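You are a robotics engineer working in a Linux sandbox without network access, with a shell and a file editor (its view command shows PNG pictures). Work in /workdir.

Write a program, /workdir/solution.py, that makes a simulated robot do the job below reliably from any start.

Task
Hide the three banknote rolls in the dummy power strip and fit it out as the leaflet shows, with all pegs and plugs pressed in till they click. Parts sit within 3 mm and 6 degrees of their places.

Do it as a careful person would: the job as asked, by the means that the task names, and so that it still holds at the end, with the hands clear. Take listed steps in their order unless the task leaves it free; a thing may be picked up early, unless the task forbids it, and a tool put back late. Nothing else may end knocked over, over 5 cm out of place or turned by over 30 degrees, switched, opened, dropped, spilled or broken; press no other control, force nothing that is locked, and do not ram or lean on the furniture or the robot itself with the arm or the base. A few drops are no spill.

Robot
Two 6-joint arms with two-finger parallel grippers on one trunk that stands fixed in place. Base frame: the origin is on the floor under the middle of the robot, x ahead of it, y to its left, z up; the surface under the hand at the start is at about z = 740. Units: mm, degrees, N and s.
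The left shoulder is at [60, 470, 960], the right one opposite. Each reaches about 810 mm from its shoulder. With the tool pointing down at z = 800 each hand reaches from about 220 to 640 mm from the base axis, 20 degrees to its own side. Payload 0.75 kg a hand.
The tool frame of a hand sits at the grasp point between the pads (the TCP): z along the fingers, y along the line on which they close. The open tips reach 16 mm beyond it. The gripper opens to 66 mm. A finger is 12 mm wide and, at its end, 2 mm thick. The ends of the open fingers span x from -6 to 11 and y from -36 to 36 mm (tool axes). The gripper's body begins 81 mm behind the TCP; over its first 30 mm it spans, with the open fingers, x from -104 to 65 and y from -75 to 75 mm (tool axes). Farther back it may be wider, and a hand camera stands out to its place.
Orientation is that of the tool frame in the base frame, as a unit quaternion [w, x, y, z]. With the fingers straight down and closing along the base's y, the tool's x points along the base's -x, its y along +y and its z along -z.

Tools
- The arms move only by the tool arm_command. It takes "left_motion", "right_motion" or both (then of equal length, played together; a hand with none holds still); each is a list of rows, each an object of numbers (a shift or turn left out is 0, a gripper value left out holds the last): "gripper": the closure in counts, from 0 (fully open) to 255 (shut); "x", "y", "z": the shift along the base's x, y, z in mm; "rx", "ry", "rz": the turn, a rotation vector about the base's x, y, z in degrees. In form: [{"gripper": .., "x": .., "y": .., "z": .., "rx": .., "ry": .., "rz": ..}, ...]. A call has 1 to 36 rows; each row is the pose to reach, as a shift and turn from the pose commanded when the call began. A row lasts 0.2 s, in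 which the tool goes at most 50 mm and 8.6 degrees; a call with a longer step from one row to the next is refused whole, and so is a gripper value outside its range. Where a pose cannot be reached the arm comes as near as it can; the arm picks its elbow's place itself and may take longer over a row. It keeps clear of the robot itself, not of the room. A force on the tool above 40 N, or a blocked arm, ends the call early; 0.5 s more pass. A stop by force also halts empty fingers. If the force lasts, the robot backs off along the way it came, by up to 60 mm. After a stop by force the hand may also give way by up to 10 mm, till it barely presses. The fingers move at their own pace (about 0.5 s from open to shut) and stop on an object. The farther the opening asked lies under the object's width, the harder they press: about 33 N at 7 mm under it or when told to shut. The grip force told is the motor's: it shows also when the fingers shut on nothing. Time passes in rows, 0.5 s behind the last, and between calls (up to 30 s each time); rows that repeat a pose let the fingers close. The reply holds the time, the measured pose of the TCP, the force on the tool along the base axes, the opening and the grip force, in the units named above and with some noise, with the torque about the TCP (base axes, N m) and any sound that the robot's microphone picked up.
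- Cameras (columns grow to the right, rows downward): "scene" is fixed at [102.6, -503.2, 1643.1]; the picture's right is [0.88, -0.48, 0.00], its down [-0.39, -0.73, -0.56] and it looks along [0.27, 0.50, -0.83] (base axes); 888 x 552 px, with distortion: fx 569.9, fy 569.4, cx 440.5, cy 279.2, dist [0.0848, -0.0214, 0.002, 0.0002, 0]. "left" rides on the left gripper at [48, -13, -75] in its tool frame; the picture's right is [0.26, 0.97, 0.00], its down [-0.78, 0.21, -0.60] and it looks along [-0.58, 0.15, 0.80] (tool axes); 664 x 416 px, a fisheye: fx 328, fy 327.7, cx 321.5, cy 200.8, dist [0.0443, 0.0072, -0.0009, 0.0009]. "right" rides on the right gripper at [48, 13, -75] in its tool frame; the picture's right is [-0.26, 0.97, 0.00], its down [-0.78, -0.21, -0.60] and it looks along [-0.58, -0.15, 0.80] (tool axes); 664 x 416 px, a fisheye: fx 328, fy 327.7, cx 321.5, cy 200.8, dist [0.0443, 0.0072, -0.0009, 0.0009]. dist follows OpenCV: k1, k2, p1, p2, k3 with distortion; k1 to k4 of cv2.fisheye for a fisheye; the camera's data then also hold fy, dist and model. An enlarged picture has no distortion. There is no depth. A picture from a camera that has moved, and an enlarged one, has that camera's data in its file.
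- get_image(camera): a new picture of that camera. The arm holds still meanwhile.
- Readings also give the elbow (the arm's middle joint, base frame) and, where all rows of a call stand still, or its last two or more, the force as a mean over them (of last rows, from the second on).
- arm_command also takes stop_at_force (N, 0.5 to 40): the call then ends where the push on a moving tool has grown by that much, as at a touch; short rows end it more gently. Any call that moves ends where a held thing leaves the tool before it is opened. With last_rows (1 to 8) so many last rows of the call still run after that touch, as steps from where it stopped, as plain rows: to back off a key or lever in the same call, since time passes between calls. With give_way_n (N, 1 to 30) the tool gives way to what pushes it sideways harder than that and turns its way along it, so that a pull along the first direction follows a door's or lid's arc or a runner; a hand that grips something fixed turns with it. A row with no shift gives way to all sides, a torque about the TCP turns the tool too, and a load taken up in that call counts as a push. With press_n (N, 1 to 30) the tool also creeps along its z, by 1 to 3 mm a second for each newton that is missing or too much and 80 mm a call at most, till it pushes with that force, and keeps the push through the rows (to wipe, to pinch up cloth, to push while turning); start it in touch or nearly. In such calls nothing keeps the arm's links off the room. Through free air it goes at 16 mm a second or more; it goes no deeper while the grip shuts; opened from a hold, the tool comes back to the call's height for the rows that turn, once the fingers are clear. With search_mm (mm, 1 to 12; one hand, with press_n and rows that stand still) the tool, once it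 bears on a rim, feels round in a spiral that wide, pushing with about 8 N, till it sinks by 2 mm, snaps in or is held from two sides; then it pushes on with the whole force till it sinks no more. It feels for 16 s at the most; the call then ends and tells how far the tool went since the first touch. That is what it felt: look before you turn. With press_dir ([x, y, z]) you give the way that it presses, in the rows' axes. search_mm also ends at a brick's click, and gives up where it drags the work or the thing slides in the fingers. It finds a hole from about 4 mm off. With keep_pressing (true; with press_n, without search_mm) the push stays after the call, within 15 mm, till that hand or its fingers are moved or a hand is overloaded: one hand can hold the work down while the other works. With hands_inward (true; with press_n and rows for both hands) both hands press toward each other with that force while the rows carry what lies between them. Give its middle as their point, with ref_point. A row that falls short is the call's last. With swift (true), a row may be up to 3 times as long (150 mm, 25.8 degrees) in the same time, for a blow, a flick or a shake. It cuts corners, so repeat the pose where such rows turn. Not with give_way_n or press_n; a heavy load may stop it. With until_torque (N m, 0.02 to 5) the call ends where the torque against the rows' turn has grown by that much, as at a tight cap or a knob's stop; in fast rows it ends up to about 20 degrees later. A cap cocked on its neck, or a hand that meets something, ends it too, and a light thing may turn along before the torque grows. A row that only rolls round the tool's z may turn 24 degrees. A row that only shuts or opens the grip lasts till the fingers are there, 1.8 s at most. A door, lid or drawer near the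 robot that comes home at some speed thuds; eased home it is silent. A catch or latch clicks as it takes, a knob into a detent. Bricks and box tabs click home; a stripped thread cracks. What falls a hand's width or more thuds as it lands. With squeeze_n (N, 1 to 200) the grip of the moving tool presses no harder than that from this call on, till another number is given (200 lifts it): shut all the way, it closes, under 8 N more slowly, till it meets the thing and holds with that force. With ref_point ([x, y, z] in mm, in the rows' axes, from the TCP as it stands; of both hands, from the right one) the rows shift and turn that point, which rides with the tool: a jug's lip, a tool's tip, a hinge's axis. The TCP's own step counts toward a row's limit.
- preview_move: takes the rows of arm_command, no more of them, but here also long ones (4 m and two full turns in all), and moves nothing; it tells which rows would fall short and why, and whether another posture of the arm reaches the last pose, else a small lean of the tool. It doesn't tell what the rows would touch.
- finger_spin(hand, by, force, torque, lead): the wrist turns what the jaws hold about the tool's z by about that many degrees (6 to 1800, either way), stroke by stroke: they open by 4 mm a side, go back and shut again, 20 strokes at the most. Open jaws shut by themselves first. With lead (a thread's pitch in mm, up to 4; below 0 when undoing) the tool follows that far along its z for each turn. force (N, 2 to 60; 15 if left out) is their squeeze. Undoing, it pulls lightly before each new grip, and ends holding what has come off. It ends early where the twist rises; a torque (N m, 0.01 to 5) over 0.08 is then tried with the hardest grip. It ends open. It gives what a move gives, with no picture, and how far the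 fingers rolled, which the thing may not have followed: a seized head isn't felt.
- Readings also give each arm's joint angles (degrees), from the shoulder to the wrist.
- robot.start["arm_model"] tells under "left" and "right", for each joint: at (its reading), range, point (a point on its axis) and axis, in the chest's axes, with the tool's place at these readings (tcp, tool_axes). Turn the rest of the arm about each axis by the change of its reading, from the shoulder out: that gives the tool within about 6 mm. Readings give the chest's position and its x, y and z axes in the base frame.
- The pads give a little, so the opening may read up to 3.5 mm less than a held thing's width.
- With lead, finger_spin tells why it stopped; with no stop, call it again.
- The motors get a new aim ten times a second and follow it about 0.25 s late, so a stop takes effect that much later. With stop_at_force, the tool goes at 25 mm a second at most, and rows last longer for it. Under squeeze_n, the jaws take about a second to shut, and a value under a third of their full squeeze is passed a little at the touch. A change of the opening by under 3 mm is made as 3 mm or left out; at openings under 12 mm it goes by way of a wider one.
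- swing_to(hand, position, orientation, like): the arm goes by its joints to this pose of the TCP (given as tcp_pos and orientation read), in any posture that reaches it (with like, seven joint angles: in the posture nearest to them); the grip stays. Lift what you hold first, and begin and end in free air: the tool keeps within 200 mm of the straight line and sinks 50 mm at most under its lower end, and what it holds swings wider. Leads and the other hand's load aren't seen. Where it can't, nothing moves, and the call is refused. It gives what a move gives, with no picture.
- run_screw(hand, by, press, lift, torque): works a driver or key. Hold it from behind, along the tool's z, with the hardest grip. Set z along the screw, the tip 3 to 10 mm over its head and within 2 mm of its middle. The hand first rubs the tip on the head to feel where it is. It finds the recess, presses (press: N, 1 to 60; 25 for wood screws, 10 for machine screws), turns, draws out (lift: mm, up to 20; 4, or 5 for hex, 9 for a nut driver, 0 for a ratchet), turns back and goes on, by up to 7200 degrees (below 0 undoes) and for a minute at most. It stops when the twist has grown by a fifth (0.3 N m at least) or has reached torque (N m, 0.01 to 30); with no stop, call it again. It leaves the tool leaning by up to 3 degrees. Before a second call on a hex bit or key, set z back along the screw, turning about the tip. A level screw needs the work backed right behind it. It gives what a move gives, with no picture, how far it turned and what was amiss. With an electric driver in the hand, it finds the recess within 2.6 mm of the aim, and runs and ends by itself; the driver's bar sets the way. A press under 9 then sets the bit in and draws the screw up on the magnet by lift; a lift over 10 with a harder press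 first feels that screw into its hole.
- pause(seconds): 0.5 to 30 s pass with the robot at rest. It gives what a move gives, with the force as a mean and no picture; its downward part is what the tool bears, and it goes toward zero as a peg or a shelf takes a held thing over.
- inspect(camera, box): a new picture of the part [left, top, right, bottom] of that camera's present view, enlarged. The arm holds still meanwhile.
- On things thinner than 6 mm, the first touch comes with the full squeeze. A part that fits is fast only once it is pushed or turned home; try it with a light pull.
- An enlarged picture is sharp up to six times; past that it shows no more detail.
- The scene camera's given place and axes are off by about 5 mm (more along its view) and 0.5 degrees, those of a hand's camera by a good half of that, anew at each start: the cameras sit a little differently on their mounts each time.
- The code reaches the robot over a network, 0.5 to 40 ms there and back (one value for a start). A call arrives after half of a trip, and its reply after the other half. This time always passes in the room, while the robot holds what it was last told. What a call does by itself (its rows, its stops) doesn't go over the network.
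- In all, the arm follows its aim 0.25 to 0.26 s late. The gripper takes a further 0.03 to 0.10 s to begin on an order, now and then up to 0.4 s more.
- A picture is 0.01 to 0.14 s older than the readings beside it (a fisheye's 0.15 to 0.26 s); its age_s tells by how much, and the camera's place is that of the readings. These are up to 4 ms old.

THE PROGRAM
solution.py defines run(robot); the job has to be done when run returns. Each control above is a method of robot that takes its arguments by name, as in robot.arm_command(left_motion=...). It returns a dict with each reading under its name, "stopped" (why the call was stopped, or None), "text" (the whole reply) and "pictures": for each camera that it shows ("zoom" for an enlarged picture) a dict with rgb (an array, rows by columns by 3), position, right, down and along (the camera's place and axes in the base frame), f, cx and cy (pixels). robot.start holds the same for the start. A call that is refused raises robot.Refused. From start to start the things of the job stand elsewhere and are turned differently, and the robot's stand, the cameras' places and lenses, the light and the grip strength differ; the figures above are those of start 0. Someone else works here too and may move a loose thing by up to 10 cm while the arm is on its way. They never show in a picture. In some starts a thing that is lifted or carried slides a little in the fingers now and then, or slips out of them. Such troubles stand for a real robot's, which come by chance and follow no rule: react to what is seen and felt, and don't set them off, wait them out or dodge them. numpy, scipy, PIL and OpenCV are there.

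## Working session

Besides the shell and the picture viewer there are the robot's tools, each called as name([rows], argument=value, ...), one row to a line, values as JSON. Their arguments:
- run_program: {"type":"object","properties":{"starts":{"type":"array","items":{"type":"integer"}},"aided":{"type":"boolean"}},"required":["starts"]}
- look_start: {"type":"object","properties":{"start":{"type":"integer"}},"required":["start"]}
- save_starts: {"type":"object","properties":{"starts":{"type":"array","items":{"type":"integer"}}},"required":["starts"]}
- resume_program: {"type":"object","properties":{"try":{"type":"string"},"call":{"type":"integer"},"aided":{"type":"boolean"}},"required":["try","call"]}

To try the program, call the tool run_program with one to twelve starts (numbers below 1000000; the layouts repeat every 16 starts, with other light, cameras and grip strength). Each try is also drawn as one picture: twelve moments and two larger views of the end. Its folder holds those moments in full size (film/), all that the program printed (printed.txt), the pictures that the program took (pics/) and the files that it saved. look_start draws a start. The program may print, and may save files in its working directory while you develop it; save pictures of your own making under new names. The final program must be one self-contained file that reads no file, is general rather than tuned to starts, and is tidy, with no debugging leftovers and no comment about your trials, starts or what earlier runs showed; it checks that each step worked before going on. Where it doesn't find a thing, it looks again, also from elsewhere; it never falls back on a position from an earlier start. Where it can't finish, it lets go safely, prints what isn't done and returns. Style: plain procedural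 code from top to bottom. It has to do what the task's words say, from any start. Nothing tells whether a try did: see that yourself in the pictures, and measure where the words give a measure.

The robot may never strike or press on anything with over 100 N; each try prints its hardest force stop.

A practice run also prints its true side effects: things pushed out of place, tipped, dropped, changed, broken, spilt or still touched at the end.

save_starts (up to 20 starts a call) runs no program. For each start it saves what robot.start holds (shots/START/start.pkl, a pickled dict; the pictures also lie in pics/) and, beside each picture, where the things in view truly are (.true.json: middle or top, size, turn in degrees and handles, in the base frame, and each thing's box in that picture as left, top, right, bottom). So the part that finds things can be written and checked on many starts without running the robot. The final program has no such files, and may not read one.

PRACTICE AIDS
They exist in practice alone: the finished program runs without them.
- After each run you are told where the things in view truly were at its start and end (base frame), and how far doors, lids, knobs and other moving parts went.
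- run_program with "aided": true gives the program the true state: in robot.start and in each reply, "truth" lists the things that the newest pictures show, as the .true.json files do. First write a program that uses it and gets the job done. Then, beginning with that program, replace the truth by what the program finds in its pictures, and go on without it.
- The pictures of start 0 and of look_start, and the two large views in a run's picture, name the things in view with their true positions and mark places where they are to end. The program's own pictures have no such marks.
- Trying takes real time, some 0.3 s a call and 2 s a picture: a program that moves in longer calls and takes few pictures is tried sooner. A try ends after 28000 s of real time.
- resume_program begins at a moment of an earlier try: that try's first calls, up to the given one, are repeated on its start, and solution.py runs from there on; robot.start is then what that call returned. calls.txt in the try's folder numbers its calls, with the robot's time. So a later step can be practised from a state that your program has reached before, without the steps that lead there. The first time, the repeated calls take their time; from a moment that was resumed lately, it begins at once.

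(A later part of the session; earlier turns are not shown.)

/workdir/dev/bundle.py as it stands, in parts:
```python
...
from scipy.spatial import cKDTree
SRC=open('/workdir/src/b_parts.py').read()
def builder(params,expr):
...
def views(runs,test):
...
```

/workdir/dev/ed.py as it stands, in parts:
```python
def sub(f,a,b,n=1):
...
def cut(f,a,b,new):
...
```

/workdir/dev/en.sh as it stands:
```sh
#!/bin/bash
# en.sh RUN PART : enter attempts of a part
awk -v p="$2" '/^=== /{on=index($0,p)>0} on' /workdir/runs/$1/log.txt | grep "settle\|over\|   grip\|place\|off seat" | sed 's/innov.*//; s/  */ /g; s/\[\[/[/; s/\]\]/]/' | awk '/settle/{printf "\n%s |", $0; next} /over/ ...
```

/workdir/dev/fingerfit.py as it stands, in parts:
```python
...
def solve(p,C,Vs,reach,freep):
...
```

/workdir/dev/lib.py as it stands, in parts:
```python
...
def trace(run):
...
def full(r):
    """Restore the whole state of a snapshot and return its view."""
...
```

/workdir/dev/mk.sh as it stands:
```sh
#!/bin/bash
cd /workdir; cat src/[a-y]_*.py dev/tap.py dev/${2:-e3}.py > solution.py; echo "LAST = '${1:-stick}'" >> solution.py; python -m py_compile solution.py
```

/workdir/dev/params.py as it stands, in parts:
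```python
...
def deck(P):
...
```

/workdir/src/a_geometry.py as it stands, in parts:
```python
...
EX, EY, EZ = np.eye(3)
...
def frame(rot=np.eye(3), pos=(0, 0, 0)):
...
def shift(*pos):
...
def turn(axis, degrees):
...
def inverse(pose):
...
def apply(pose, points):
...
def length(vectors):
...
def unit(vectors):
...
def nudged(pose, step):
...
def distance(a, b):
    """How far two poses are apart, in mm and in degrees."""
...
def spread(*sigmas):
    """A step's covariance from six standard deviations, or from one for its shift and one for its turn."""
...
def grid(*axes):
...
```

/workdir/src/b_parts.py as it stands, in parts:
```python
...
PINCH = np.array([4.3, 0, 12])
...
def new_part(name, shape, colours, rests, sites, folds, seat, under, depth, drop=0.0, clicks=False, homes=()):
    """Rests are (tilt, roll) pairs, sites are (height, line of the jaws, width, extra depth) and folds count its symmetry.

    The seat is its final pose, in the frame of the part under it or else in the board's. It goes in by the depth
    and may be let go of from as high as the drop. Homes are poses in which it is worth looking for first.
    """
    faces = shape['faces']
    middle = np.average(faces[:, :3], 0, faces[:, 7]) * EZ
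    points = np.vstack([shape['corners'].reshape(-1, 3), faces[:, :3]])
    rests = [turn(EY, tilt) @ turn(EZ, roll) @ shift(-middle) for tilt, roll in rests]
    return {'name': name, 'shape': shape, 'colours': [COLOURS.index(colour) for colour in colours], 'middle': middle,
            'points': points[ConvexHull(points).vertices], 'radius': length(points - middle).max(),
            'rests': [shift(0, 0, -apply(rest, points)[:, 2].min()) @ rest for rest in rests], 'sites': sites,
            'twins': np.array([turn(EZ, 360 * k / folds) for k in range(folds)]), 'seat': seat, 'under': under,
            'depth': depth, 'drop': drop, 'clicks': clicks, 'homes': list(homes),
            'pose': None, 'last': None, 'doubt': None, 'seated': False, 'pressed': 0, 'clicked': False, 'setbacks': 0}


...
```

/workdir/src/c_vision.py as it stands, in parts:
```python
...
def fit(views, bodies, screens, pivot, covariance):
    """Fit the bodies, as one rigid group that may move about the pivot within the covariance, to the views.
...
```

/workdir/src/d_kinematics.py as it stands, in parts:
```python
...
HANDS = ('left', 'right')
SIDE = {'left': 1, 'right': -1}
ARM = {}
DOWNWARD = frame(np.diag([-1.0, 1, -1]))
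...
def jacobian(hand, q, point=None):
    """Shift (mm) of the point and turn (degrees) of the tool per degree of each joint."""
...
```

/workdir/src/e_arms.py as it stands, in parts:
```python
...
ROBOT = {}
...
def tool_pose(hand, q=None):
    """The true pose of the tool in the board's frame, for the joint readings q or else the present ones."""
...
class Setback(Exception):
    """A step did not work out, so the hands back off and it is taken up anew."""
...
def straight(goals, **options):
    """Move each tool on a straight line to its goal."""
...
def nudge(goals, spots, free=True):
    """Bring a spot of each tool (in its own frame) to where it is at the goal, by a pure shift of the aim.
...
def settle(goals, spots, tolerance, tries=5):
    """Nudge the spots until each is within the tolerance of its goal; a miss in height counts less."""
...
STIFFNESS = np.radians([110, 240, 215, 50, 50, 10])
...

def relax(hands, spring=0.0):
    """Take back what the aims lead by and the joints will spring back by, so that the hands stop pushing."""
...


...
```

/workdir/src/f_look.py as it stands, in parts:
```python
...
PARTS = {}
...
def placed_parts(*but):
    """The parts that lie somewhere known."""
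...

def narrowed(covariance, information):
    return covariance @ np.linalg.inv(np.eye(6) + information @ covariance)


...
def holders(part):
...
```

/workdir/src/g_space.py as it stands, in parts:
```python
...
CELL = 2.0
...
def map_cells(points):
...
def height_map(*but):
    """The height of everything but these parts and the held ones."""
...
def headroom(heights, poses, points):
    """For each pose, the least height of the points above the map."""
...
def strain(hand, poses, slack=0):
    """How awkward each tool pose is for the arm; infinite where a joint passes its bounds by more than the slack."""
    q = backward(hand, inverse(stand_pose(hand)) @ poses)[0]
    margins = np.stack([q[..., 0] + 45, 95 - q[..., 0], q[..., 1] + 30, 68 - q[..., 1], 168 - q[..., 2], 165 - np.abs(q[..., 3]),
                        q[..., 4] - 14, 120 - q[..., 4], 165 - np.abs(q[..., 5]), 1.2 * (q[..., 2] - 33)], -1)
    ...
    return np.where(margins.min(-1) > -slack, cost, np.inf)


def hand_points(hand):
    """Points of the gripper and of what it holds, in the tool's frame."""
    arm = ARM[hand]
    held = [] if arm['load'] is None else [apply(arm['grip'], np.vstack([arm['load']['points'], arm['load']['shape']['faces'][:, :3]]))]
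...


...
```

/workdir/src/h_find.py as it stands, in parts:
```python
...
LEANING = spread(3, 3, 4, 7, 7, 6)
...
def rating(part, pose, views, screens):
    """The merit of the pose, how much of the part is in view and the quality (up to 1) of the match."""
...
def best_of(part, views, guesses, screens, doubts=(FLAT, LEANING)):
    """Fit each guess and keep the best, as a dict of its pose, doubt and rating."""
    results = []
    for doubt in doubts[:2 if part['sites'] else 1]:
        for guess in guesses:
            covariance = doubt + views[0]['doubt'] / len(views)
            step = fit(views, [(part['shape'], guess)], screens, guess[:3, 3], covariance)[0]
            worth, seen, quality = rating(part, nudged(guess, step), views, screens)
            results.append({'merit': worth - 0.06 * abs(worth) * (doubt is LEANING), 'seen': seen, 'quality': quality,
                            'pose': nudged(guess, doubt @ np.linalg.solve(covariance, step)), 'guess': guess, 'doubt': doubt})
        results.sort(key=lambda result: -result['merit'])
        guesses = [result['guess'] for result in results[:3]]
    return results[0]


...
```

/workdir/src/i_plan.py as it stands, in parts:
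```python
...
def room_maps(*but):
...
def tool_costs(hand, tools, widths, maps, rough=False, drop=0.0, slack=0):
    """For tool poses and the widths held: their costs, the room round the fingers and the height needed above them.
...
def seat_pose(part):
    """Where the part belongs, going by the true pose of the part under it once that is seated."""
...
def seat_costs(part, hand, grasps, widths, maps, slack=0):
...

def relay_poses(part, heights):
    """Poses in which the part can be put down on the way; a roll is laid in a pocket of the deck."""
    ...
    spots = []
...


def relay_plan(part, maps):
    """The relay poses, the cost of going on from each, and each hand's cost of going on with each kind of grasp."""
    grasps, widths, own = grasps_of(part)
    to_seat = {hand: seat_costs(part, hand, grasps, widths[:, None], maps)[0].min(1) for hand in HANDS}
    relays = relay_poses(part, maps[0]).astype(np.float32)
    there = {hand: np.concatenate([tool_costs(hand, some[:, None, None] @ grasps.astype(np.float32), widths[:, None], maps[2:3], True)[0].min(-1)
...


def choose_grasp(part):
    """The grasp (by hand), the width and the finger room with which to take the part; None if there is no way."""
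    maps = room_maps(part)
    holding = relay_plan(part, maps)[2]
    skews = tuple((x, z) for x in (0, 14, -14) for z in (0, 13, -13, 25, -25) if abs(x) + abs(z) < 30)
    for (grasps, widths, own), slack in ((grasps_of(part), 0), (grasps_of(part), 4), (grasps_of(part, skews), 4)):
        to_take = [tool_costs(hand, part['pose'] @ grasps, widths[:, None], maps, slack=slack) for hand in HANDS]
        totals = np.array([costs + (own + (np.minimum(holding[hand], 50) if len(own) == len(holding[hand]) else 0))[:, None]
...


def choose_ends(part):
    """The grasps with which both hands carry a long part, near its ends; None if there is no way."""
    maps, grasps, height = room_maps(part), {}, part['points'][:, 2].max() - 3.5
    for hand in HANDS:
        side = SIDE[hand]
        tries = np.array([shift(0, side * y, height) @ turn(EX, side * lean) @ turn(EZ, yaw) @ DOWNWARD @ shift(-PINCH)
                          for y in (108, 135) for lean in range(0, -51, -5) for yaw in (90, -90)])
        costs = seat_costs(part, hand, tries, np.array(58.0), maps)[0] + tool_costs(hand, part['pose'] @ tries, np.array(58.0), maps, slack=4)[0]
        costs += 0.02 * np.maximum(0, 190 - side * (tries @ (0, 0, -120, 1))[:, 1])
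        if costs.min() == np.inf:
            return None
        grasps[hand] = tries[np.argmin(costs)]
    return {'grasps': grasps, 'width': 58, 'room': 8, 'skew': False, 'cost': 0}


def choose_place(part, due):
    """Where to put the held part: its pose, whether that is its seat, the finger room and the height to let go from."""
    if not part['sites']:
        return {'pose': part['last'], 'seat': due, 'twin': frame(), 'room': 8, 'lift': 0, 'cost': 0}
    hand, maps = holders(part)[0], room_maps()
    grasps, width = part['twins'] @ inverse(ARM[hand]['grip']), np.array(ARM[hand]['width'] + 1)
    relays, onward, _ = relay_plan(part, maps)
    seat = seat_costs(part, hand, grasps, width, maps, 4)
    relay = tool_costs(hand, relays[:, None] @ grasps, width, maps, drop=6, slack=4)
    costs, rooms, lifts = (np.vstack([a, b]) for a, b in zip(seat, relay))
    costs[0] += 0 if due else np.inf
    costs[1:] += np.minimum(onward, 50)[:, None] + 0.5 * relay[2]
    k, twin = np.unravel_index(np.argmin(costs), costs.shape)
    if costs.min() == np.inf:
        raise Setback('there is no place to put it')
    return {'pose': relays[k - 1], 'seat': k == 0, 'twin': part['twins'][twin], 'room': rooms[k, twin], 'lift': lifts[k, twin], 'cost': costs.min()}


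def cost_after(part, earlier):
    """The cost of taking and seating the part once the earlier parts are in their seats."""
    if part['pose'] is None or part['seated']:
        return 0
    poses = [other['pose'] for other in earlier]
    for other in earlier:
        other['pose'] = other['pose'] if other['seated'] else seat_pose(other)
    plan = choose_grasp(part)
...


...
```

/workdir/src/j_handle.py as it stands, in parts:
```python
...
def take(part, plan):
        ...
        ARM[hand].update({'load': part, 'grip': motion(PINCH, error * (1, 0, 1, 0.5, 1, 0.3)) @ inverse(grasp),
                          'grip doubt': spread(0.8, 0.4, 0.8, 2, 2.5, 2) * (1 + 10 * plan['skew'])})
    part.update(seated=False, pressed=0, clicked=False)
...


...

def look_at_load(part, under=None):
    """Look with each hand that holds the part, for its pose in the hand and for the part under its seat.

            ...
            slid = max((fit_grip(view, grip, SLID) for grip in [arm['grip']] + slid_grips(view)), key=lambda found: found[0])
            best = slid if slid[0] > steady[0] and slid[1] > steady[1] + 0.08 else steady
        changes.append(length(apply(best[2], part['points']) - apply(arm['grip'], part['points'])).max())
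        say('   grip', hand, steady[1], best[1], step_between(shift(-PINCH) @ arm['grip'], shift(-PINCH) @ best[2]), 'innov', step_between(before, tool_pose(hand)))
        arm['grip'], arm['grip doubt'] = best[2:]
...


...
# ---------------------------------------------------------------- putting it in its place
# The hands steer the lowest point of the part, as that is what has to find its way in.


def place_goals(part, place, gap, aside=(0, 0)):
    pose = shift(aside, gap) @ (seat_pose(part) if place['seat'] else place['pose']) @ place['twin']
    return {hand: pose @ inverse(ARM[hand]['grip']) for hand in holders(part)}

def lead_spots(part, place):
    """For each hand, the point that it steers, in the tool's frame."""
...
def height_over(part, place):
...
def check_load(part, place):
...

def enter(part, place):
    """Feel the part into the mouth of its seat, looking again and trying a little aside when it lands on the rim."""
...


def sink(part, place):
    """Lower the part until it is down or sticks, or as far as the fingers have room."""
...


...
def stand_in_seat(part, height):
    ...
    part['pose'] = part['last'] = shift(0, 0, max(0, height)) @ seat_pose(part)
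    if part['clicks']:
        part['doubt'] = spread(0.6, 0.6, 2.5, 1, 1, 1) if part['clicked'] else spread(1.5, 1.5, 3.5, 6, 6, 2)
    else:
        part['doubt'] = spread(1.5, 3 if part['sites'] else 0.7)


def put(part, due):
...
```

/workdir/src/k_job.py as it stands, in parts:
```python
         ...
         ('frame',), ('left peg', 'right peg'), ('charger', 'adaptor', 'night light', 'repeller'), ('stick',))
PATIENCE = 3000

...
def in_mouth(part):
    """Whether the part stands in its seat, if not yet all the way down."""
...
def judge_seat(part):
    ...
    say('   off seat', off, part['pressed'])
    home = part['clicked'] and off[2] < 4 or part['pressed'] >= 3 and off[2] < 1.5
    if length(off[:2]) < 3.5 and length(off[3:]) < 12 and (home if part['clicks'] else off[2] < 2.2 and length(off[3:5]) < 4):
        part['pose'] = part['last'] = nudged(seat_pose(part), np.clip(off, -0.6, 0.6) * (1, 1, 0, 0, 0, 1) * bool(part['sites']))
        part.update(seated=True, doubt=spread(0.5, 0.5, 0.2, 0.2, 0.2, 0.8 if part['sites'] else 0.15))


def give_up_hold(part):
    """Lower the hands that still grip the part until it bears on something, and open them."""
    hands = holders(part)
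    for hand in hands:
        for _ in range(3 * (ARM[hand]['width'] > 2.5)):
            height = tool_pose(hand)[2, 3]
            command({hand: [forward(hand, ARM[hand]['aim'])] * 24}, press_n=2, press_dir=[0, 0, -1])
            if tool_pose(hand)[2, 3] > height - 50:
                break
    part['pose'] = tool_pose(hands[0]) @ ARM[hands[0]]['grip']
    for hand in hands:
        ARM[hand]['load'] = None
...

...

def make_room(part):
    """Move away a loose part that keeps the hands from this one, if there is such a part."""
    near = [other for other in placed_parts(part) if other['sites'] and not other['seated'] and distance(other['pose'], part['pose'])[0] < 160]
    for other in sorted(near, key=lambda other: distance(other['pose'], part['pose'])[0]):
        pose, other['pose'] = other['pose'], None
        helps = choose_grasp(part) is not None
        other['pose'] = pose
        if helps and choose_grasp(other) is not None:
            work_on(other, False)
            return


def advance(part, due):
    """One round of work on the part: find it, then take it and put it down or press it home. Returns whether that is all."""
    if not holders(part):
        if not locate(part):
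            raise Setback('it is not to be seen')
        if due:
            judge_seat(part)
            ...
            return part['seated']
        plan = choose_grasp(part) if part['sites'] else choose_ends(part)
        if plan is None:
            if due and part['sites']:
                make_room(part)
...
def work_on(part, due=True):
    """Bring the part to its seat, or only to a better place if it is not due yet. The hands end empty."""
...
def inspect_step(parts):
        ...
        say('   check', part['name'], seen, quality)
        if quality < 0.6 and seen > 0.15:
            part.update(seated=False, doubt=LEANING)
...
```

View /workdir/dev/v.png

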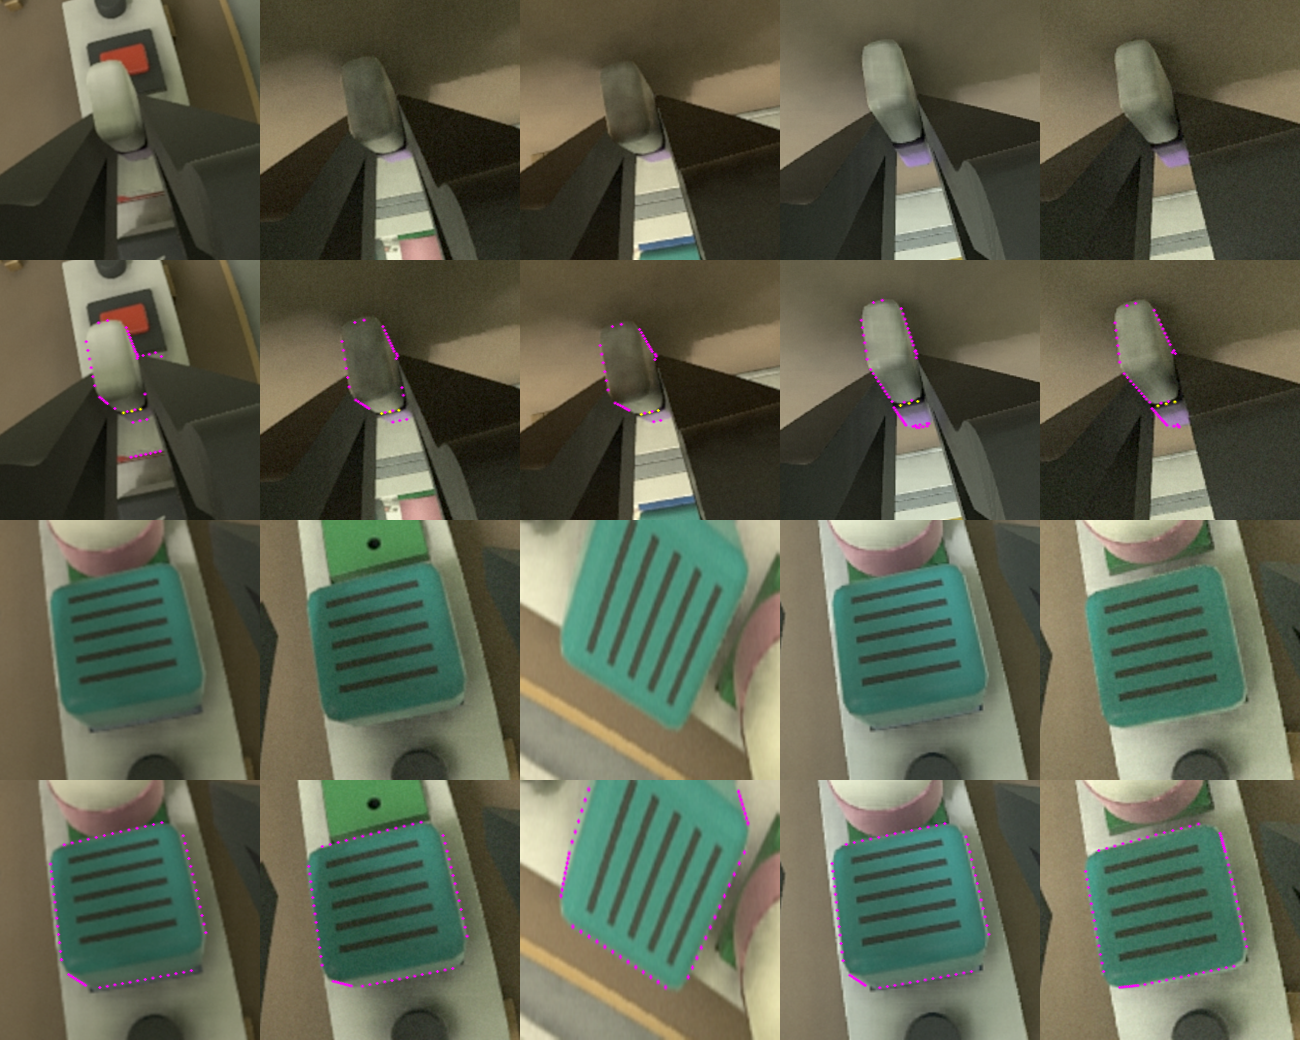

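```bash
cd /workdir; for s in 0 10 5; do dev/en.sh 027_start$s stick | grep -v "   grip\|^ grip" | cut -c1-170| head -24; done; grep -h -A3 "^stick" runs/027_start{0,1,2,3,4,10}/log.txt | grep plan | cut -c1-120
```

```text
 off seat [-172.18 -419.96 -85.97 0.85 1.05 1.42] 0
 place True 8 0.0 0.6
 settle 0 0.2 [-0. 0.] | [-0.23 0.68 12.8 ] [-0.5 1.18 10.89] [-0.17 2.46 10.27] [-0.14 2.28 10.28]
 settle 1 0.33 [0.02 0.03] | [-0.9 0.15 10.04] [-1.02 0.12 10.03] [0.44 0.83 9.45] [0.75 1.29 9. ]
 settle 2 0.28 [-0.12 0.67] | [ 0.13 0.96 12.95] [-0.01 1.99 11.32] [ 0.64 2.99 10.78] [ 0.8 3.18 10.71]
 settle 3 0.39 [-0.74 0.1 ] | [-0.61 0.69 13.26] [-0.47 0.95 10.31] [ 0.64 1.36 10.47] [ 0.8 1.53 10.41]
 settle 4 0.62 [-0.03 0.26] | [ 0.6 0.39 12.39] [ 1.98 1.07 12.87] [ 2.36 1.97 12.84] [ 1.89 1.9 11.15]
 settle 5 0.22 [ 1.54 -0.11] | [ 1.65 0.01 12.62] [0.71 0.41 9.1 ] [1.56 0.93 9.6 ] [1.47 1.66 9.36]
 settle 6 0.23 [-0.98 -1.28] | [-1.45 -1.76 10.69] [-0.85 -1.09 8.59] [-0.65 -0.9 8.62] [-0.7 -0.31 7.65] [-0.7 -0.31 7.65] [0.94 0.86 7.84] [0.93 1.54 4.99]
 off seat [ 0.32 -0.54 -1.24 0.29 0.53 0.09] 1

 off seat [-170.57 -419.6 -87.48 0.1 -0.11 -1.54] 0
 place False 8 0.0 3.41
 off seat [-162.93 -53.11 -92.12 69.66 -68.96 -68.97] 0
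 place True 8 0.0 0.85
 settle 0 1.18 [0. 0.] | [ 0.2 -0.03 11.36] [ 0.14 -0.22 9.76] [ 0.33 -0.43 9.25] [ 0.86 -0.88 8.51]
 settle 1 0.23 [-0.13 -0.13] | [ 0.18 -1.26 12.84] [ 0.26 -1.14 10.37] [ 0.76 -0.67 9.47] [ 0.37 -0.7 6.93] [ 0.37 -0.7 6.93] [ 0.94 -0.85 6.8 ] [ 1.01 -0.96 6.62]
 off seat [-0.05 0.68 -3.55 -0.84 0.7 0.23] 1

 off seat [-172.06 -417.54 -87.63 1.01 0.24 0. ] 0
 place False 8 0.0 3.43
 SETBACK there is no place to put it
 SETBACK there is no place to put it
 SETBACK there is no place to put it
 SETBACK there is no place to put it
 SETBACK there is no place to put it
 off seat [-142.57 -94. -92.49 -69.12 -68.93 68.8 ] 0
 place True 8 0.0 0.8
 settle 0 0.62 [-0. 0.] | [-1.04 1.06 9.8 ] [0.62 0.18 9.43] [ 0.79 -0.06 9.14] [ 0.97 -0.37 8.74]
 settle 1 0.14 [-0.12 0.05] | [-1.59 0.52 10.23] [ 0.06 -0.51 11.21] [ 0.46 -0.48 11.24] [ 0.81 -0.34 9.24]
 settle 2 0.24 [-0.27 -0.07] | [-0.14 -0.22 11.89] [-0.48 -0.7 9.92] [ 1.24 -0.92 9.68] [ 1.65 -1.67 9.57]
 settle 3 0.15 [-0.22 0.19] | [-1.89 0.29 10.39] [-0.04 -0. 9.38] [ 0.41 -0.42 9.31] [ 0.98 -0.73 9.35]
 settle 4 0.38 [-0.32 -1.3 ] | [-1.36 -2.06 10.69] [-0.22 -3.52 10.69] [ 0.25 -3.96 10.68] [ 0.18 -3.91 10.51]
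 settle 5 0.21 [0.14 0.67] | [-0.08 0.92 11.28] [-0.2 0.65 9.18] [ 0.49 -0.57 9.4 ] [ 0.89 -0.42 9.17]
 settle 6 0.21 [0.24 0.66] | [ 0.31 -0.55 12.52] [ 0.39 -0.87 10.41] [ 0.5 -0.48 9.48] [ 0.51 -0.15 9. ]
 settle 7 0.28 [-0.06 -0.35] | [-1.37 0.13 10.21] [ 0.09 -0.87 9.67] [ 0.49 -1.04 9.64] [ 0.28 -1.73 9.22]
 settle 8 0.21 [0.23 1.2 ] | [ 0.08 1.24 12.04] [ 0.4 0.55 10.48] [0.39 0.27 9.61] [0.47 0.28 9.52]
 place False 8 0.0 3.1
   plan 0.96 8 9 [('right', ([-0.  , -0.63, -0.77]))] [-170.8  -364.65   14.67]
   plan 3.79 8 9 [('right', ([ 0.02, -0.63, -0.78]))] [-170.11 -364.5    13.68]
   plan 1.2 8 9 [('left', ([ 0.71, -0.  , -0.71]))] [-123.19  -49.82    8.48]
   plan 3.78 8 9 [('right', ([ 0.  , -0.64, -0.77]))] [-169.82 -365.05   13.28]
   plan 1.21 8 9 [('left', ([ 0.71,  0.  , -0.71]))] [-81.19 -98.44   9.4 ]
   plan 3.91 8 9 [('right', ([ 0.02,  0.77, -0.64]))] [-170.34 -365.33   13.28]
   plan 1.33 8 9 [('left', ([ 0.65, -0.01, -0.76]))] [-161.4    -0.2     9.77]
   plan 4.05 8 9 [('right', ([-0.04,  0.76, -0.65]))] [-170.45 -365.74   13.08]
   plan 1.54 8 9 [('left', ([ 0.64,  0.03, -0.77]))] [-161.35   -0.36   10.38]
   plan 3.98 8 9 [('right', ([ 0.02,  0.77, -0.64]))] [-170.26 -365.58   13.12]
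   plan 1.38 8 9 [('left', ([ 0.64,  0.01, -0.77]))] [-162.63    0.91    8.49]
```

```bash
cd /workdir/dev; cat > a6.py <<'E'
from ed import *
# parts
sub('src/b_parts.py',"""            'depth': depth, 'drop': drop, 'clicks': clicks, 'homes': list(homes),
            'pose': None, 'last': None, 'doubt': None, 'seated': False, 'pressed': 0, 'clicked': False, 'setbacks': 0}""",
"""            'depth': depth, 'drop': drop, 'clicks': clicks, 'homes': list(homes), 'round': folds == 2 and len(shape['outlines']) > 40,
            'pose': None, 'last': None, 'via': None, 'doubt': None, 'seated': False, 'pressed': 0, 'clicked': False, 'setbacks': 0}""")
sub('src/b_parts.py',"'round': folds == 2 and len(shape['outlines']) > 40,","'round': name == 'night light',")
# roll doubt
sub('src/f_look.py',"def narrowed(",'''def roll_doubt(part, pose):
    """The doubt about a round plug's turn about its own axis, which only its pins show."""
    axis = np.r_[0, 0, 0, pose[:3, 2]]
    return part['round'] * 10 ** 2 * np.outer(axis, axis)


def narrowed(''')
cut('src/h_find.py',"    results = []\n    for doubt in doubts","    return results[0]",'''    results = []
    for kind in doubts[:2 if part['sites'] else 1]:
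        for guess in guesses:
            doubt = kind + roll_doubt(part, guess)
            covariance = doubt + views[0]['doubt'] / len(views)
            step = fit(views, [(part['shape'], guess)], screens, guess[:3, 3], covariance)[0]
            worth, seen, quality = rating(part, nudged(guess, step), views, screens)
            results.append({'merit': worth - 0.06 * abs(worth) * (kind is LEANING), 'seen': seen, 'quality': quality,
                            'pose': nudged(guess, doubt @ np.linalg.solve(covariance, step)), 'guess': guess, 'doubt': doubt})
        results.sort(key=lambda result: -result['merit'])
        guesses = [result['guess'] for result in results[:3]]
''')
sub('src/j_handle.py',"""                          'grip doubt': spread(0.8, 0.4, 0.8, 2, 2.5, 2) * (1 + 10 * plan['skew'])})""",
"""                          'grip doubt': spread(0.8, 0.4, 0.8, 2, 2.5, 2) * (1 + 10 * plan['skew']) + roll_doubt(part, grips[hand]) / 2})""")
# strain
cut('src/g_space.py',"    margins = np.stack([q[..., 0] + 45","\n\ndef hand_points",'''    margins = np.stack([q[..., 0] + 45, 95 - q[..., 0], q[..., 1] + 30, 69.5 - q[..., 1], 168 - q[..., 2], 165 - np.abs(q[..., 3]),
                        q[..., 4] - 14, 120 - q[..., 4], 165 - np.abs(q[..., 5]), 1.2 * (q[..., 2] - 33)], -1)
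    cost = np.sum(np.square(np.clip(1 - margins / 25, 0, 1)), -1) * 0.4 + np.abs(q[..., 3]) / 600 + np.abs(q[..., 5]) / 900
    return np.where((margins.min(-1) > -slack) & (q[..., 1] < 70.3), cost + np.maximum(0, q[..., 1] - 67.5) / 2, np.inf)
''')
# plan
cut('src/i_plan.py',"def relay_poses(","def relay_plan(",'''def free_spots(part, heights):
    """A few places on the board where there is room for the part."""
    points = grid(np.arange(-200, 60, 10), np.arange(-380, 381, 10), [0])
    free = cv2.distanceTransform((heights == 0).astype(np.uint8), cv2.DIST_L2, 5)[map_cells(points)] * CELL
    costs = length(points[:, :2] - ROBOT['stand'][:2, 3] - (380, 0)) - 3 * np.minimum(free, 55)
    costs[free < min(part['radius'] + 4, free.max())] = np.inf
    spots = []
    while len(spots) < 6 and np.isfinite(costs.min()):
        spots.append(points[np.argmin(costs)])
        costs[length(points - spots[-1]) < 75] = np.inf
    return spots


def relay_poses(part, heights):
    """Poses in which the part can be put down on the way; a roll is laid in a pocket of the deck."""
    if part['name'].startswith('roll') and PARTS['deck']['pose'] is not None:
        return np.array([PARTS['deck']['pose'] @ shift(0, y, 16) @ turn(EZ, yaw) @ part['rests'][0]
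                         for y in range(-135, 136, 54) for yaw in range(0, 360, 180)])
    rests = [rest for rest in part['rests'] if min(abs(rest[2, 2]), 1 - abs(rest[2, 2])) < 0.15]
    return np.array([shift(spot) @ turn(EZ, yaw) @ rest for spot in free_spots(part, heights) for rest in rests for yaw in range(0, 360, 30)])


''')
sub('src/i_plan.py',"""    to_seat = {hand: seat_costs(part, hand, grasps, widths[:, None], maps)[0].min(1) for hand in HANDS}
""","""    to_seat = {hand: np.min([seat_costs(part, hand, grasps, widths[:, None], maps, slack)[0] + 2 * slack for slack in (0, 2)], (0, 2))
               for hand in HANDS}
""")
sub('src/i_plan.py',"def choose_grasp(part):","def choose_grasp(part, due=True):")
sub('src/i_plan.py',"""    holding = relay_plan(part, maps)[2]
""","""    holding = relay_plan(part, maps)[2]
    if due and np.isinf(list(holding.values())).all():
        return None
""")
cut('src/i_plan.py',"def choose_ends(","def cost_after(",'''def choose_ends(part):
    """The grasps with which both hands carry a long part near its ends, to its seat or via a better place; None if there is no way."""
    maps, width, height = room_maps(part), np.array(58.0), part['points'][:, 2].max() - 3.5
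    relays = [shift(spot) for spot in grid(range(-185, -79, 35), range(-80, 81, 40), [0])
              if headroom(maps[3], shift(spot), grid(range(-30, 31, 6), range(-162, 163, 6), [1])) > 0]
    choices = grid((108, 135, 153), range(0, -56, -5), (90, -90))
    grasps, costs = {}, {}
    for hand, side in SIDE.items():
        grasps[hand] = np.array([shift(0, side * y, height) @ turn(EX, side * lean) @ turn(EZ, yaw) @ DOWNWARD @ shift(-PINCH)
                                 for y, lean, yaw in choices])
        own = 0.02 * np.maximum(0, 190 - side * (grasps[hand] @ (0, 0, -120, 1))[:, 1]) + 0.4 * (choices[:, 0] > 140)
        to_seat = np.min([seat_costs(part, hand, grasps[hand], width, maps, slack)[0] + 2 * slack for slack in (0, 2)], 0)
        there = [tool_costs(hand, relay @ grasps[hand], width, maps)[0] for relay in relays]
        onward = [to_seat] + [some + np.min(own + some + to_seat) for some in there]
        costs[hand] = own + tool_costs(hand, part['pose'] @ grasps[hand], width, maps, slack=4)[0] + np.array(onward)
    totals = sum(costs[hand].min(1) for hand in HANDS)
    k = np.argmin(totals)
    if totals[k] == np.inf:
        return None
    part['via'] = ([None] + relays)[k]
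    return {'grasps': {hand: grasps[hand][np.argmin(costs[hand][k])] for hand in HANDS}, 'width': 58, 'room': 8, 'skew': False, 'cost': totals[k]}


def any_place(part, hand, heights):
    """A free place to which the held part can be lowered, however it sits in the fingers."""
    tools = np.array([shift(spot) @ turn(EZ, yaw) @ turn(EY, tilt) @ DOWNWARD
                      for spot in free_spots(part, heights) for yaw in range(0, 360, 30) for tilt in range(-45, 46, 15)])
    tools[:, 2, 3] += 1.5 - headroom(heights, tools, hand_points(hand))
    poses = tools @ ARM[hand]['grip']
    pose = poses[np.argmin(strain(hand, tools) + (poses @ np.r_[part['middle'], 1])[:, 2] / 5)]
    return {'pose': pose, 'seat': False, 'twin': frame(), 'room': 8, 'lift': 0, 'cost': 100}


def choose_place(part, due):
    """Where to put the held part: its pose, whether that is its seat, the finger room and the height to let go from."""
    if not part['sites']:
        direct = part['via'] is None
        return {'pose': part['last'] if direct else part['via'], 'seat': due and direct, 'twin': frame(), 'room': 8, 'lift': 0, 'cost': 0}
    hand, maps = holders(part)[0], room_maps()
    grasps, width = part['twins'] @ inverse(ARM[hand]['grip']), np.array(ARM[hand]['width'] + 1)
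    relays, onward, _ = relay_plan(part, maps)
    seat = seat_costs(part, hand, grasps, width, maps, 4)
    relay = tool_costs(hand, relays[:, None] @ grasps, width, maps, drop=6, slack=4)
    costs, rooms, lifts = (np.vstack([a, b]) for a, b in zip(seat, relay))
    costs[0] += 0 if due else np.inf
    costs[1:] += np.minimum(onward, 50)[:, None] + 0.5 * relay[2]
    k, twin = np.unravel_index(np.argmin(costs), costs.shape)
    if costs.min() == np.inf:
        return any_place(part, hand, maps[2])
    return {'pose': relays[k - 1], 'seat': k == 0, 'twin': part['twins'][twin], 'room': rooms[k, twin], 'lift': lifts[k, twin], 'cost': costs.min()}


''')
# slides
sub('src/j_handle.py',"""            best = slid if slid[0] > steady[0] and slid[1] > steady[1] + 0.08 else steady
        changes.append(length(apply(best[2], part['points']) - apply(arm['grip'], part['points'])).max())
""","""            if slid[0] > steady[0] and slid[1] > steady[1] + 0.06 + 0.018 * displacement(part, slid[2], steady[2]):
                best = slid
        changes.append(displacement(part, best[2], arm['grip']))
""")
sub('src/j_handle.py',"def look_at_load(",'''def displacement(part, a, b):
    """By how much the part's points differ between two poses, at the most."""
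    return length(apply(a, part['points']) - apply(b, part['points'])).max()


def look_at_load(''')
# enter
cut('src/j_handle.py',"def enter(","def sink(",'''def touch_down(part, place, aside):
    """Lower the part onto the mouth of its seat and lean on it a little. Returns whether it went in."""
    depth, hand = part['depth'], holders(part)[0]
    for gap in depth - np.array([0.5, 2.5, 4.5, 5.5])[:4 - part['clicks']]:
        nudge(place_goals(part, place, gap, aside), lead_spots(part, place), False)
        if height_over(part, place) < depth - 2.8:
            return True
    for push in (8, 14) if part['clicks'] else ():
        nudge(place_goals(part, place, depth - push, 0.5 * aside - (push - 1.5) * skid(hand)), lead_spots(part, place), False)
        if height_over(part, place) < depth - 2.8 - 0.05 * push:
            return True
    return False


def enter(part, place):
    """Feel the part into the mouth of its seat; when it lands on the rim, look again and try a little aside.

    A hand that bears on something skids away from its shoulder, so the tries begin on the near side.
    """
    depth, twin = part['depth'], place['twin']
    outward = unit(sum(skid(hand) for hand in holders(part)))
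    for attempt, (near, across, twist) in enumerate(TRIES):
        if attempt and part['round']:
            place['twin'] = twin @ turn(EZ, twist)
            straight(place_goals(part, place, depth + 5), pace=0.5)
        elif attempt:
            nudge(place_goals(part, place, depth + 3), lead_spots(part, place), False)
        if attempt % 3 < 2:
            check_load(part, place)
        aside = (across * outward[::-1] * (1, -1) - near * outward) * (0.5 if part['round'] else 1)
        miss = settle(place_goals(part, place, depth + 1.2, aside), lead_spots(part, place), 0.25, 6)
        say('   settle', attempt, miss, aside)
        if touch_down(part, place, aside):
            return
    raise Setback('it does not go into its seat')


''')
sub('src/j_handle.py',"""# The hands steer the lowest point of the part, as that is what has to find its way in.

""","""# The hands steer the lowest point of the part, as that is what has to find its way in.

# How far toward the shoulder and across each try is aimed, and by how much a round plug is twisted for it.
TRIES = ((0.3, 0, 0), (0.7, 0, 0), (0.8, 0.6, 5), (0.8, -0.6, -5), (1.3, 0, 10), (0, 0, -10), (0.8, 1.1, 15), (0.8, -1.1, -15), (-0.5, 0, 0))

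""")
sub('src/e_arms.py',"def relax(",'''def skid(hand):
    """How far (x, y) the tool skids for each mm that its aim goes below what it bears on."""
    slopes = jacobian(hand, ARM[hand]['joints'])[:3]
    compliance = slopes / STIFFNESS @ slopes[2]
    return compliance[:2] / compliance[2]


def relax(''')
# job
cut('src/k_job.py',"    home = part['clicked'] and off[2]","        part['pose'] = part['last'] = nudged(seat",'''    if part['clicks']:
        home = in_mouth(part) and (part['clicked'] and off[2] < 4 or part['pressed'] >= 3 and off[2] < 1.5)
    else:
        home = length(off[:2]) < 3.5 and off[2] < 2.2 and length(off[3:5]) < 4 and abs(off[5]) < 12
    if home:
''')
cut('src/k_job.py',"def give_up_hold(","    part['pose'] = tool_pose(hands[0])",'''def give_up_hold(part):
    """Lower the hands that still grip the part as far as there is room, and open them."""
    hands, heights = holders(part), height_map()
    goals = {hand: shift(0, 0, 2 - max(2, headroom(heights, tool_pose(hand), hand_points(hand)))) @ tool_pose(hand)
             for hand in hands if ARM[hand]['width'] > 2.5}
    try:
        if goals:
            straight(goals, pace=0.4)
    except Setback as setback:
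        print('lowering %s: %s' % (part['name'], setback))
''')
cut('src/k_job.py',"def make_room(","def advance(",'''def make_room(part):
    """Move away a loose part that keeps the hands from this one or from its seat, if there is such a part."""
    choose = choose_grasp if part['sites'] else choose_ends

    def gap(other):
        return min(distance(other['pose'], pose)[0] for pose in (part['pose'], seat_pose(part)))

    near = [other for other in placed_parts(part) if other['sites'] and not other['seated'] and gap(other) < 135 + part['radius']]
    for other in sorted(near, key=gap):
        pose, other['pose'] = other['pose'], None
        helps = choose(part) is not None
        other['pose'] = pose
        if helps and choose_grasp(other, False) is not None:
            work_on(other, False)
            return


''')
sub('src/k_job.py',"""        plan = choose_grasp(part) if part['sites'] else choose_ends(part)
        if plan is None:
            if due and part['sites']:""","""        plan = choose_grasp(part, due) if part['sites'] else choose_ends(part)
        if plan is None:
            if due:""")
sub('src/k_job.py',"        if quality < 0.6 and seen > 0.15:","        if quality < (0.4 if part['clicked'] else 0.6) and seen > 0.15:")
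E
python a6.py && cat > t.py <<'E'
from lib import *
say=lambda *a:None
R=trace('027_start9')
r=[r for r in R if r['parts']['deck']['pose'] is not None and r['parts']['roll 3']['seated'] and r['parts']['roll 1']['seated']][2]
full(r)
def show(name):
    t=time.time(); p=PARTS[name]; pl=choose_ends(p)
    print(name,'%.1fs'%(time.time()-t),None if pl is None else (round(pl['cost'],2),[(apply(g,PINCH)[1].round(),g[:3,2].round(2),g[2,0].round(1)) for g in pl['grasps'].values()]),None if p['via'] is None else p['via'][:3,3])
def seq():
    show('deck')
    for n in ['deck','switch','red socket','yellow socket','green socket','blue socket']: PARTS[n]['pose']=seat_pose(PARTS[n]); PARTS[n]['seated']=True
    show('frame')
    if PARTS['frame']['via'] is not None: PARTS['frame']['pose']=PARTS['frame']['via']; show('frame')
seq()
for s in (0,1,2,3,4,5,10):
    R=trace('027_start%d'%s); r=[r for r in R if r.get('name')=='deck'][0]; full(r); print(s); seq()
    r=[r for r in R if r.get('name')=='deck' and r['tag']=='load'][0]; print('   was',[(apply(inverse(a['grip']),PINCH)[1].round(),inverse(a['grip'])[:3,2].round(2)) for a in r['arms'].values()])
for h in HANDS: print(h,skid(h),tool_pose(h)[:3,3])
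r=[r for r in R if r.get('name')=='stick' and r['tag']=='load'][-1]; full(r); print(r['hand'],skid(r['hand']))
p=PARTS['stick']; print(any_place(p,r['hand'],room_maps()[2])['pose'])
E
export OMP_NUM_THREADS=1; python t.py
```

```text
deck 0.1s (np.float64(3.1), [(np.float64(135.0), array([ 0.  , -0.42, -0.91]), np.float64(0.4)), (np.float64(-153.0), array([ 0.  ,  0.71, -0.71]), np.float64(-0.7))]) None
frame 0.1s (np.float64(4.12), [(np.float64(135.0), array([ 0.  , -0.42, -0.91]), np.float64(0.4)), (np.float64(-135.0), array([ 0.  ,  0.42, -0.91]), np.float64(-0.4))]) [-115.    0.    0.]
frame 0.2s (np.float64(2.97), [(np.float64(135.0), array([ 0.  , -0.42, -0.91]), np.float64(0.4)), (np.float64(-153.0), array([ 0.  ,  0.64, -0.77]), np.float64(-0.6))]) None
0
deck 0.1s (np.float64(1.2), [(np.float64(135.0), array([ 0.  , -0.42, -0.91]), np.float64(0.4)), (np.float64(-135.0), array([ 0.  ,  0.42, -0.91]), np.float64(0.4))]) None
frame 0.1s (np.float64(1.55), [(np.float64(135.0), array([ 0.  , -0.34, -0.94]), np.float64(0.3)), (np.float64(-135.0), array([ 0.  ,  0.34, -0.94]), np.float64(0.3))]) None
   was [(np.float64(136.0), array([-0.01, -0.4 , -0.92])), (np.float64(-135.0), array([-0.  ,  0.42, -0.91]))]
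1
deck 0.1s (np.float64(1.18), [(np.float64(135.0), array([ 0.  , -0.42, -0.91]), np.float64(0.4)), (np.float64(-135.0), array([ 0.  ,  0.42, -0.91]), np.float64(0.4))]) None
frame 0.2s (np.float64(1.38), [(np.float64(135.0), array([ 0.  , -0.42, -0.91]), np.float64(0.4)), (np.float64(-135.0), array([ 0.  ,  0.42, -0.91]), np.float64(0.4))]) None
   was [(np.float64(136.0), array([-0.01, -0.41, -0.91])), (np.float64(-135.0), array([-0.  ,  0.41, -0.91]))]
2
deck 0.1s (np.float64(1.19), [(np.float64(135.0), array([ 0.  , -0.42, -0.91]), np.float64(0.4)), (np.float64(-135.0), array([ 0.  ,  0.42, -0.91]), np.float64(0.4))]) None
frame 0.1s (np.float64(1.44), [(np.float64(135.0), array([ 0.  , -0.42, -0.91]), np.float64(0.4)), (np.float64(-135.0), array([ 0.  ,  0.34, -0.94]), np.float64(0.3))]) None
   was [(np.float64(135.0), array([-0.01, -0.42, -0.91])), (np.float64(-134.0), array([-0.  ,  0.42, -0.91]))]
3
deck 0.1s (np.float64(1.34), [(np.float64(135.0), array([ 0.  , -0.42, -0.91]), np.float64(0.4)), (np.float64(-135.0), array([ 0.  ,  0.42, -0.91]), np.float64(0.4))]) None
frame 0.2s (np.float64(1.41), [(np.float64(135.0), array([ 0.  , -0.42, -0.91]), np.float64(0.4)), (np.float64(-135.0), array([ 0.  ,  0.42, -0.91]), np.float64(0.4))]) None
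   was [(np.float64(135.0), array([-0.01, -0.41, -0.91])), (np.float64(-134.0), array([-0.  ,  0.42, -0.91]))]
4
deck 0.1s (np.float64(1.47), [(np.float64(135.0), array([ 0.  , -0.42, -0.91]), np.float64(0.4)), (np.float64(-135.0), array([ 0.  ,  0.42, -0.91]), np.float64(0.4))]) None
frame 0.1s (np.float64(1.52), [(np.float64(135.0), array([ 0.  , -0.42, -0.91]), np.float64(0.4)), (np.float64(-135.0), array([ 0.  ,  0.42, -0.91]), np.float64(0.4))]) None
   was [(np.float64(135.0), array([-0.01, -0.42, -0.91])), (np.float64(-135.0), array([-0.01,  0.41, -0.91]))]
5
deck 0.1s (np.float64(1.17), [(np.float64(135.0), array([ 0.  , -0.42, -0.91]), np.float64(0.4)), (np.float64(-135.0), array([ 0.  ,  0.42, -0.91]), np.float64(0.4))]) None
frame 0.2s (np.float64(1.37), [(np.float64(135.0), array([ 0.  , -0.42, -0.91]), np.float64(0.4)), (np.float64(-135.0), array([ 0.  ,  0.42, -0.91]), np.float64(0.4))]) None
   was [(np.float64(134.0), array([-0.01, -0.41, -0.91])), (np.float64(-135.0), array([-0.01,  0.42, -0.91]))]
10
deck 0.1s (np.float64(1.37), [(np.float64(135.0), array([ 0.  , -0.42, -0.91]), np.float64(0.4)), (np.float64(-135.0), array([ 0.  ,  0.42, -0.91]), np.float64(0.4))]) None
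frame 0.1s (np.float64(1.43), [(np.float64(135.0), array([ 0.  , -0.42, -0.91]), np.float64(0.4)), (np.float64(-135.0), array([ 0.  ,  0.42, -0.91]), np.float64(0.4))]) None
   was [(np.float64(135.0), array([-0.01, -0.41, -0.91])), (np.float64(-135.0), array([-0.  ,  0.42, -0.91]))]
left [ 0.43 -0.35] [-93.52 145.77  56.8 ]
right [0.46 0.35] [ -96.4  -143.79   53.78]
left [ 0.18 -0.2 ]
[[   0.87   -0.09   -0.49 -150.85]
 [   0.49    0.13    0.86  -86.39]
 [  -0.02   -0.99    0.15    9.62]
 [   0.      0.      0.      1.  ]]
```

```bash
cd /workdir; sed -i 's/^PATIENCE = 3000/PATIENCE = 3400/' src/k_job.py; export OMP_NUM_THREADS=1; (cd dev; timeout 500 python plan.py 4,9,14); dev/mk.sh x e9; python -m pyflakes solution.py 2>/dev/null | head
```

```text
4 [580.  -0.] 48s yrsbg | leftpe 3.6 R0/2w24>0/8 L40_/8>50^/8 | cnar
9 [570. 100.] 51s EARLY | charge  NOPLAN seat[145, 0] take[0, 0] | rsbgy | rnac | nightl 6.3 R39^/0>36^/8 L53_/8>40^/8
14 [580.   0.] 48s yrbsg | canr
```

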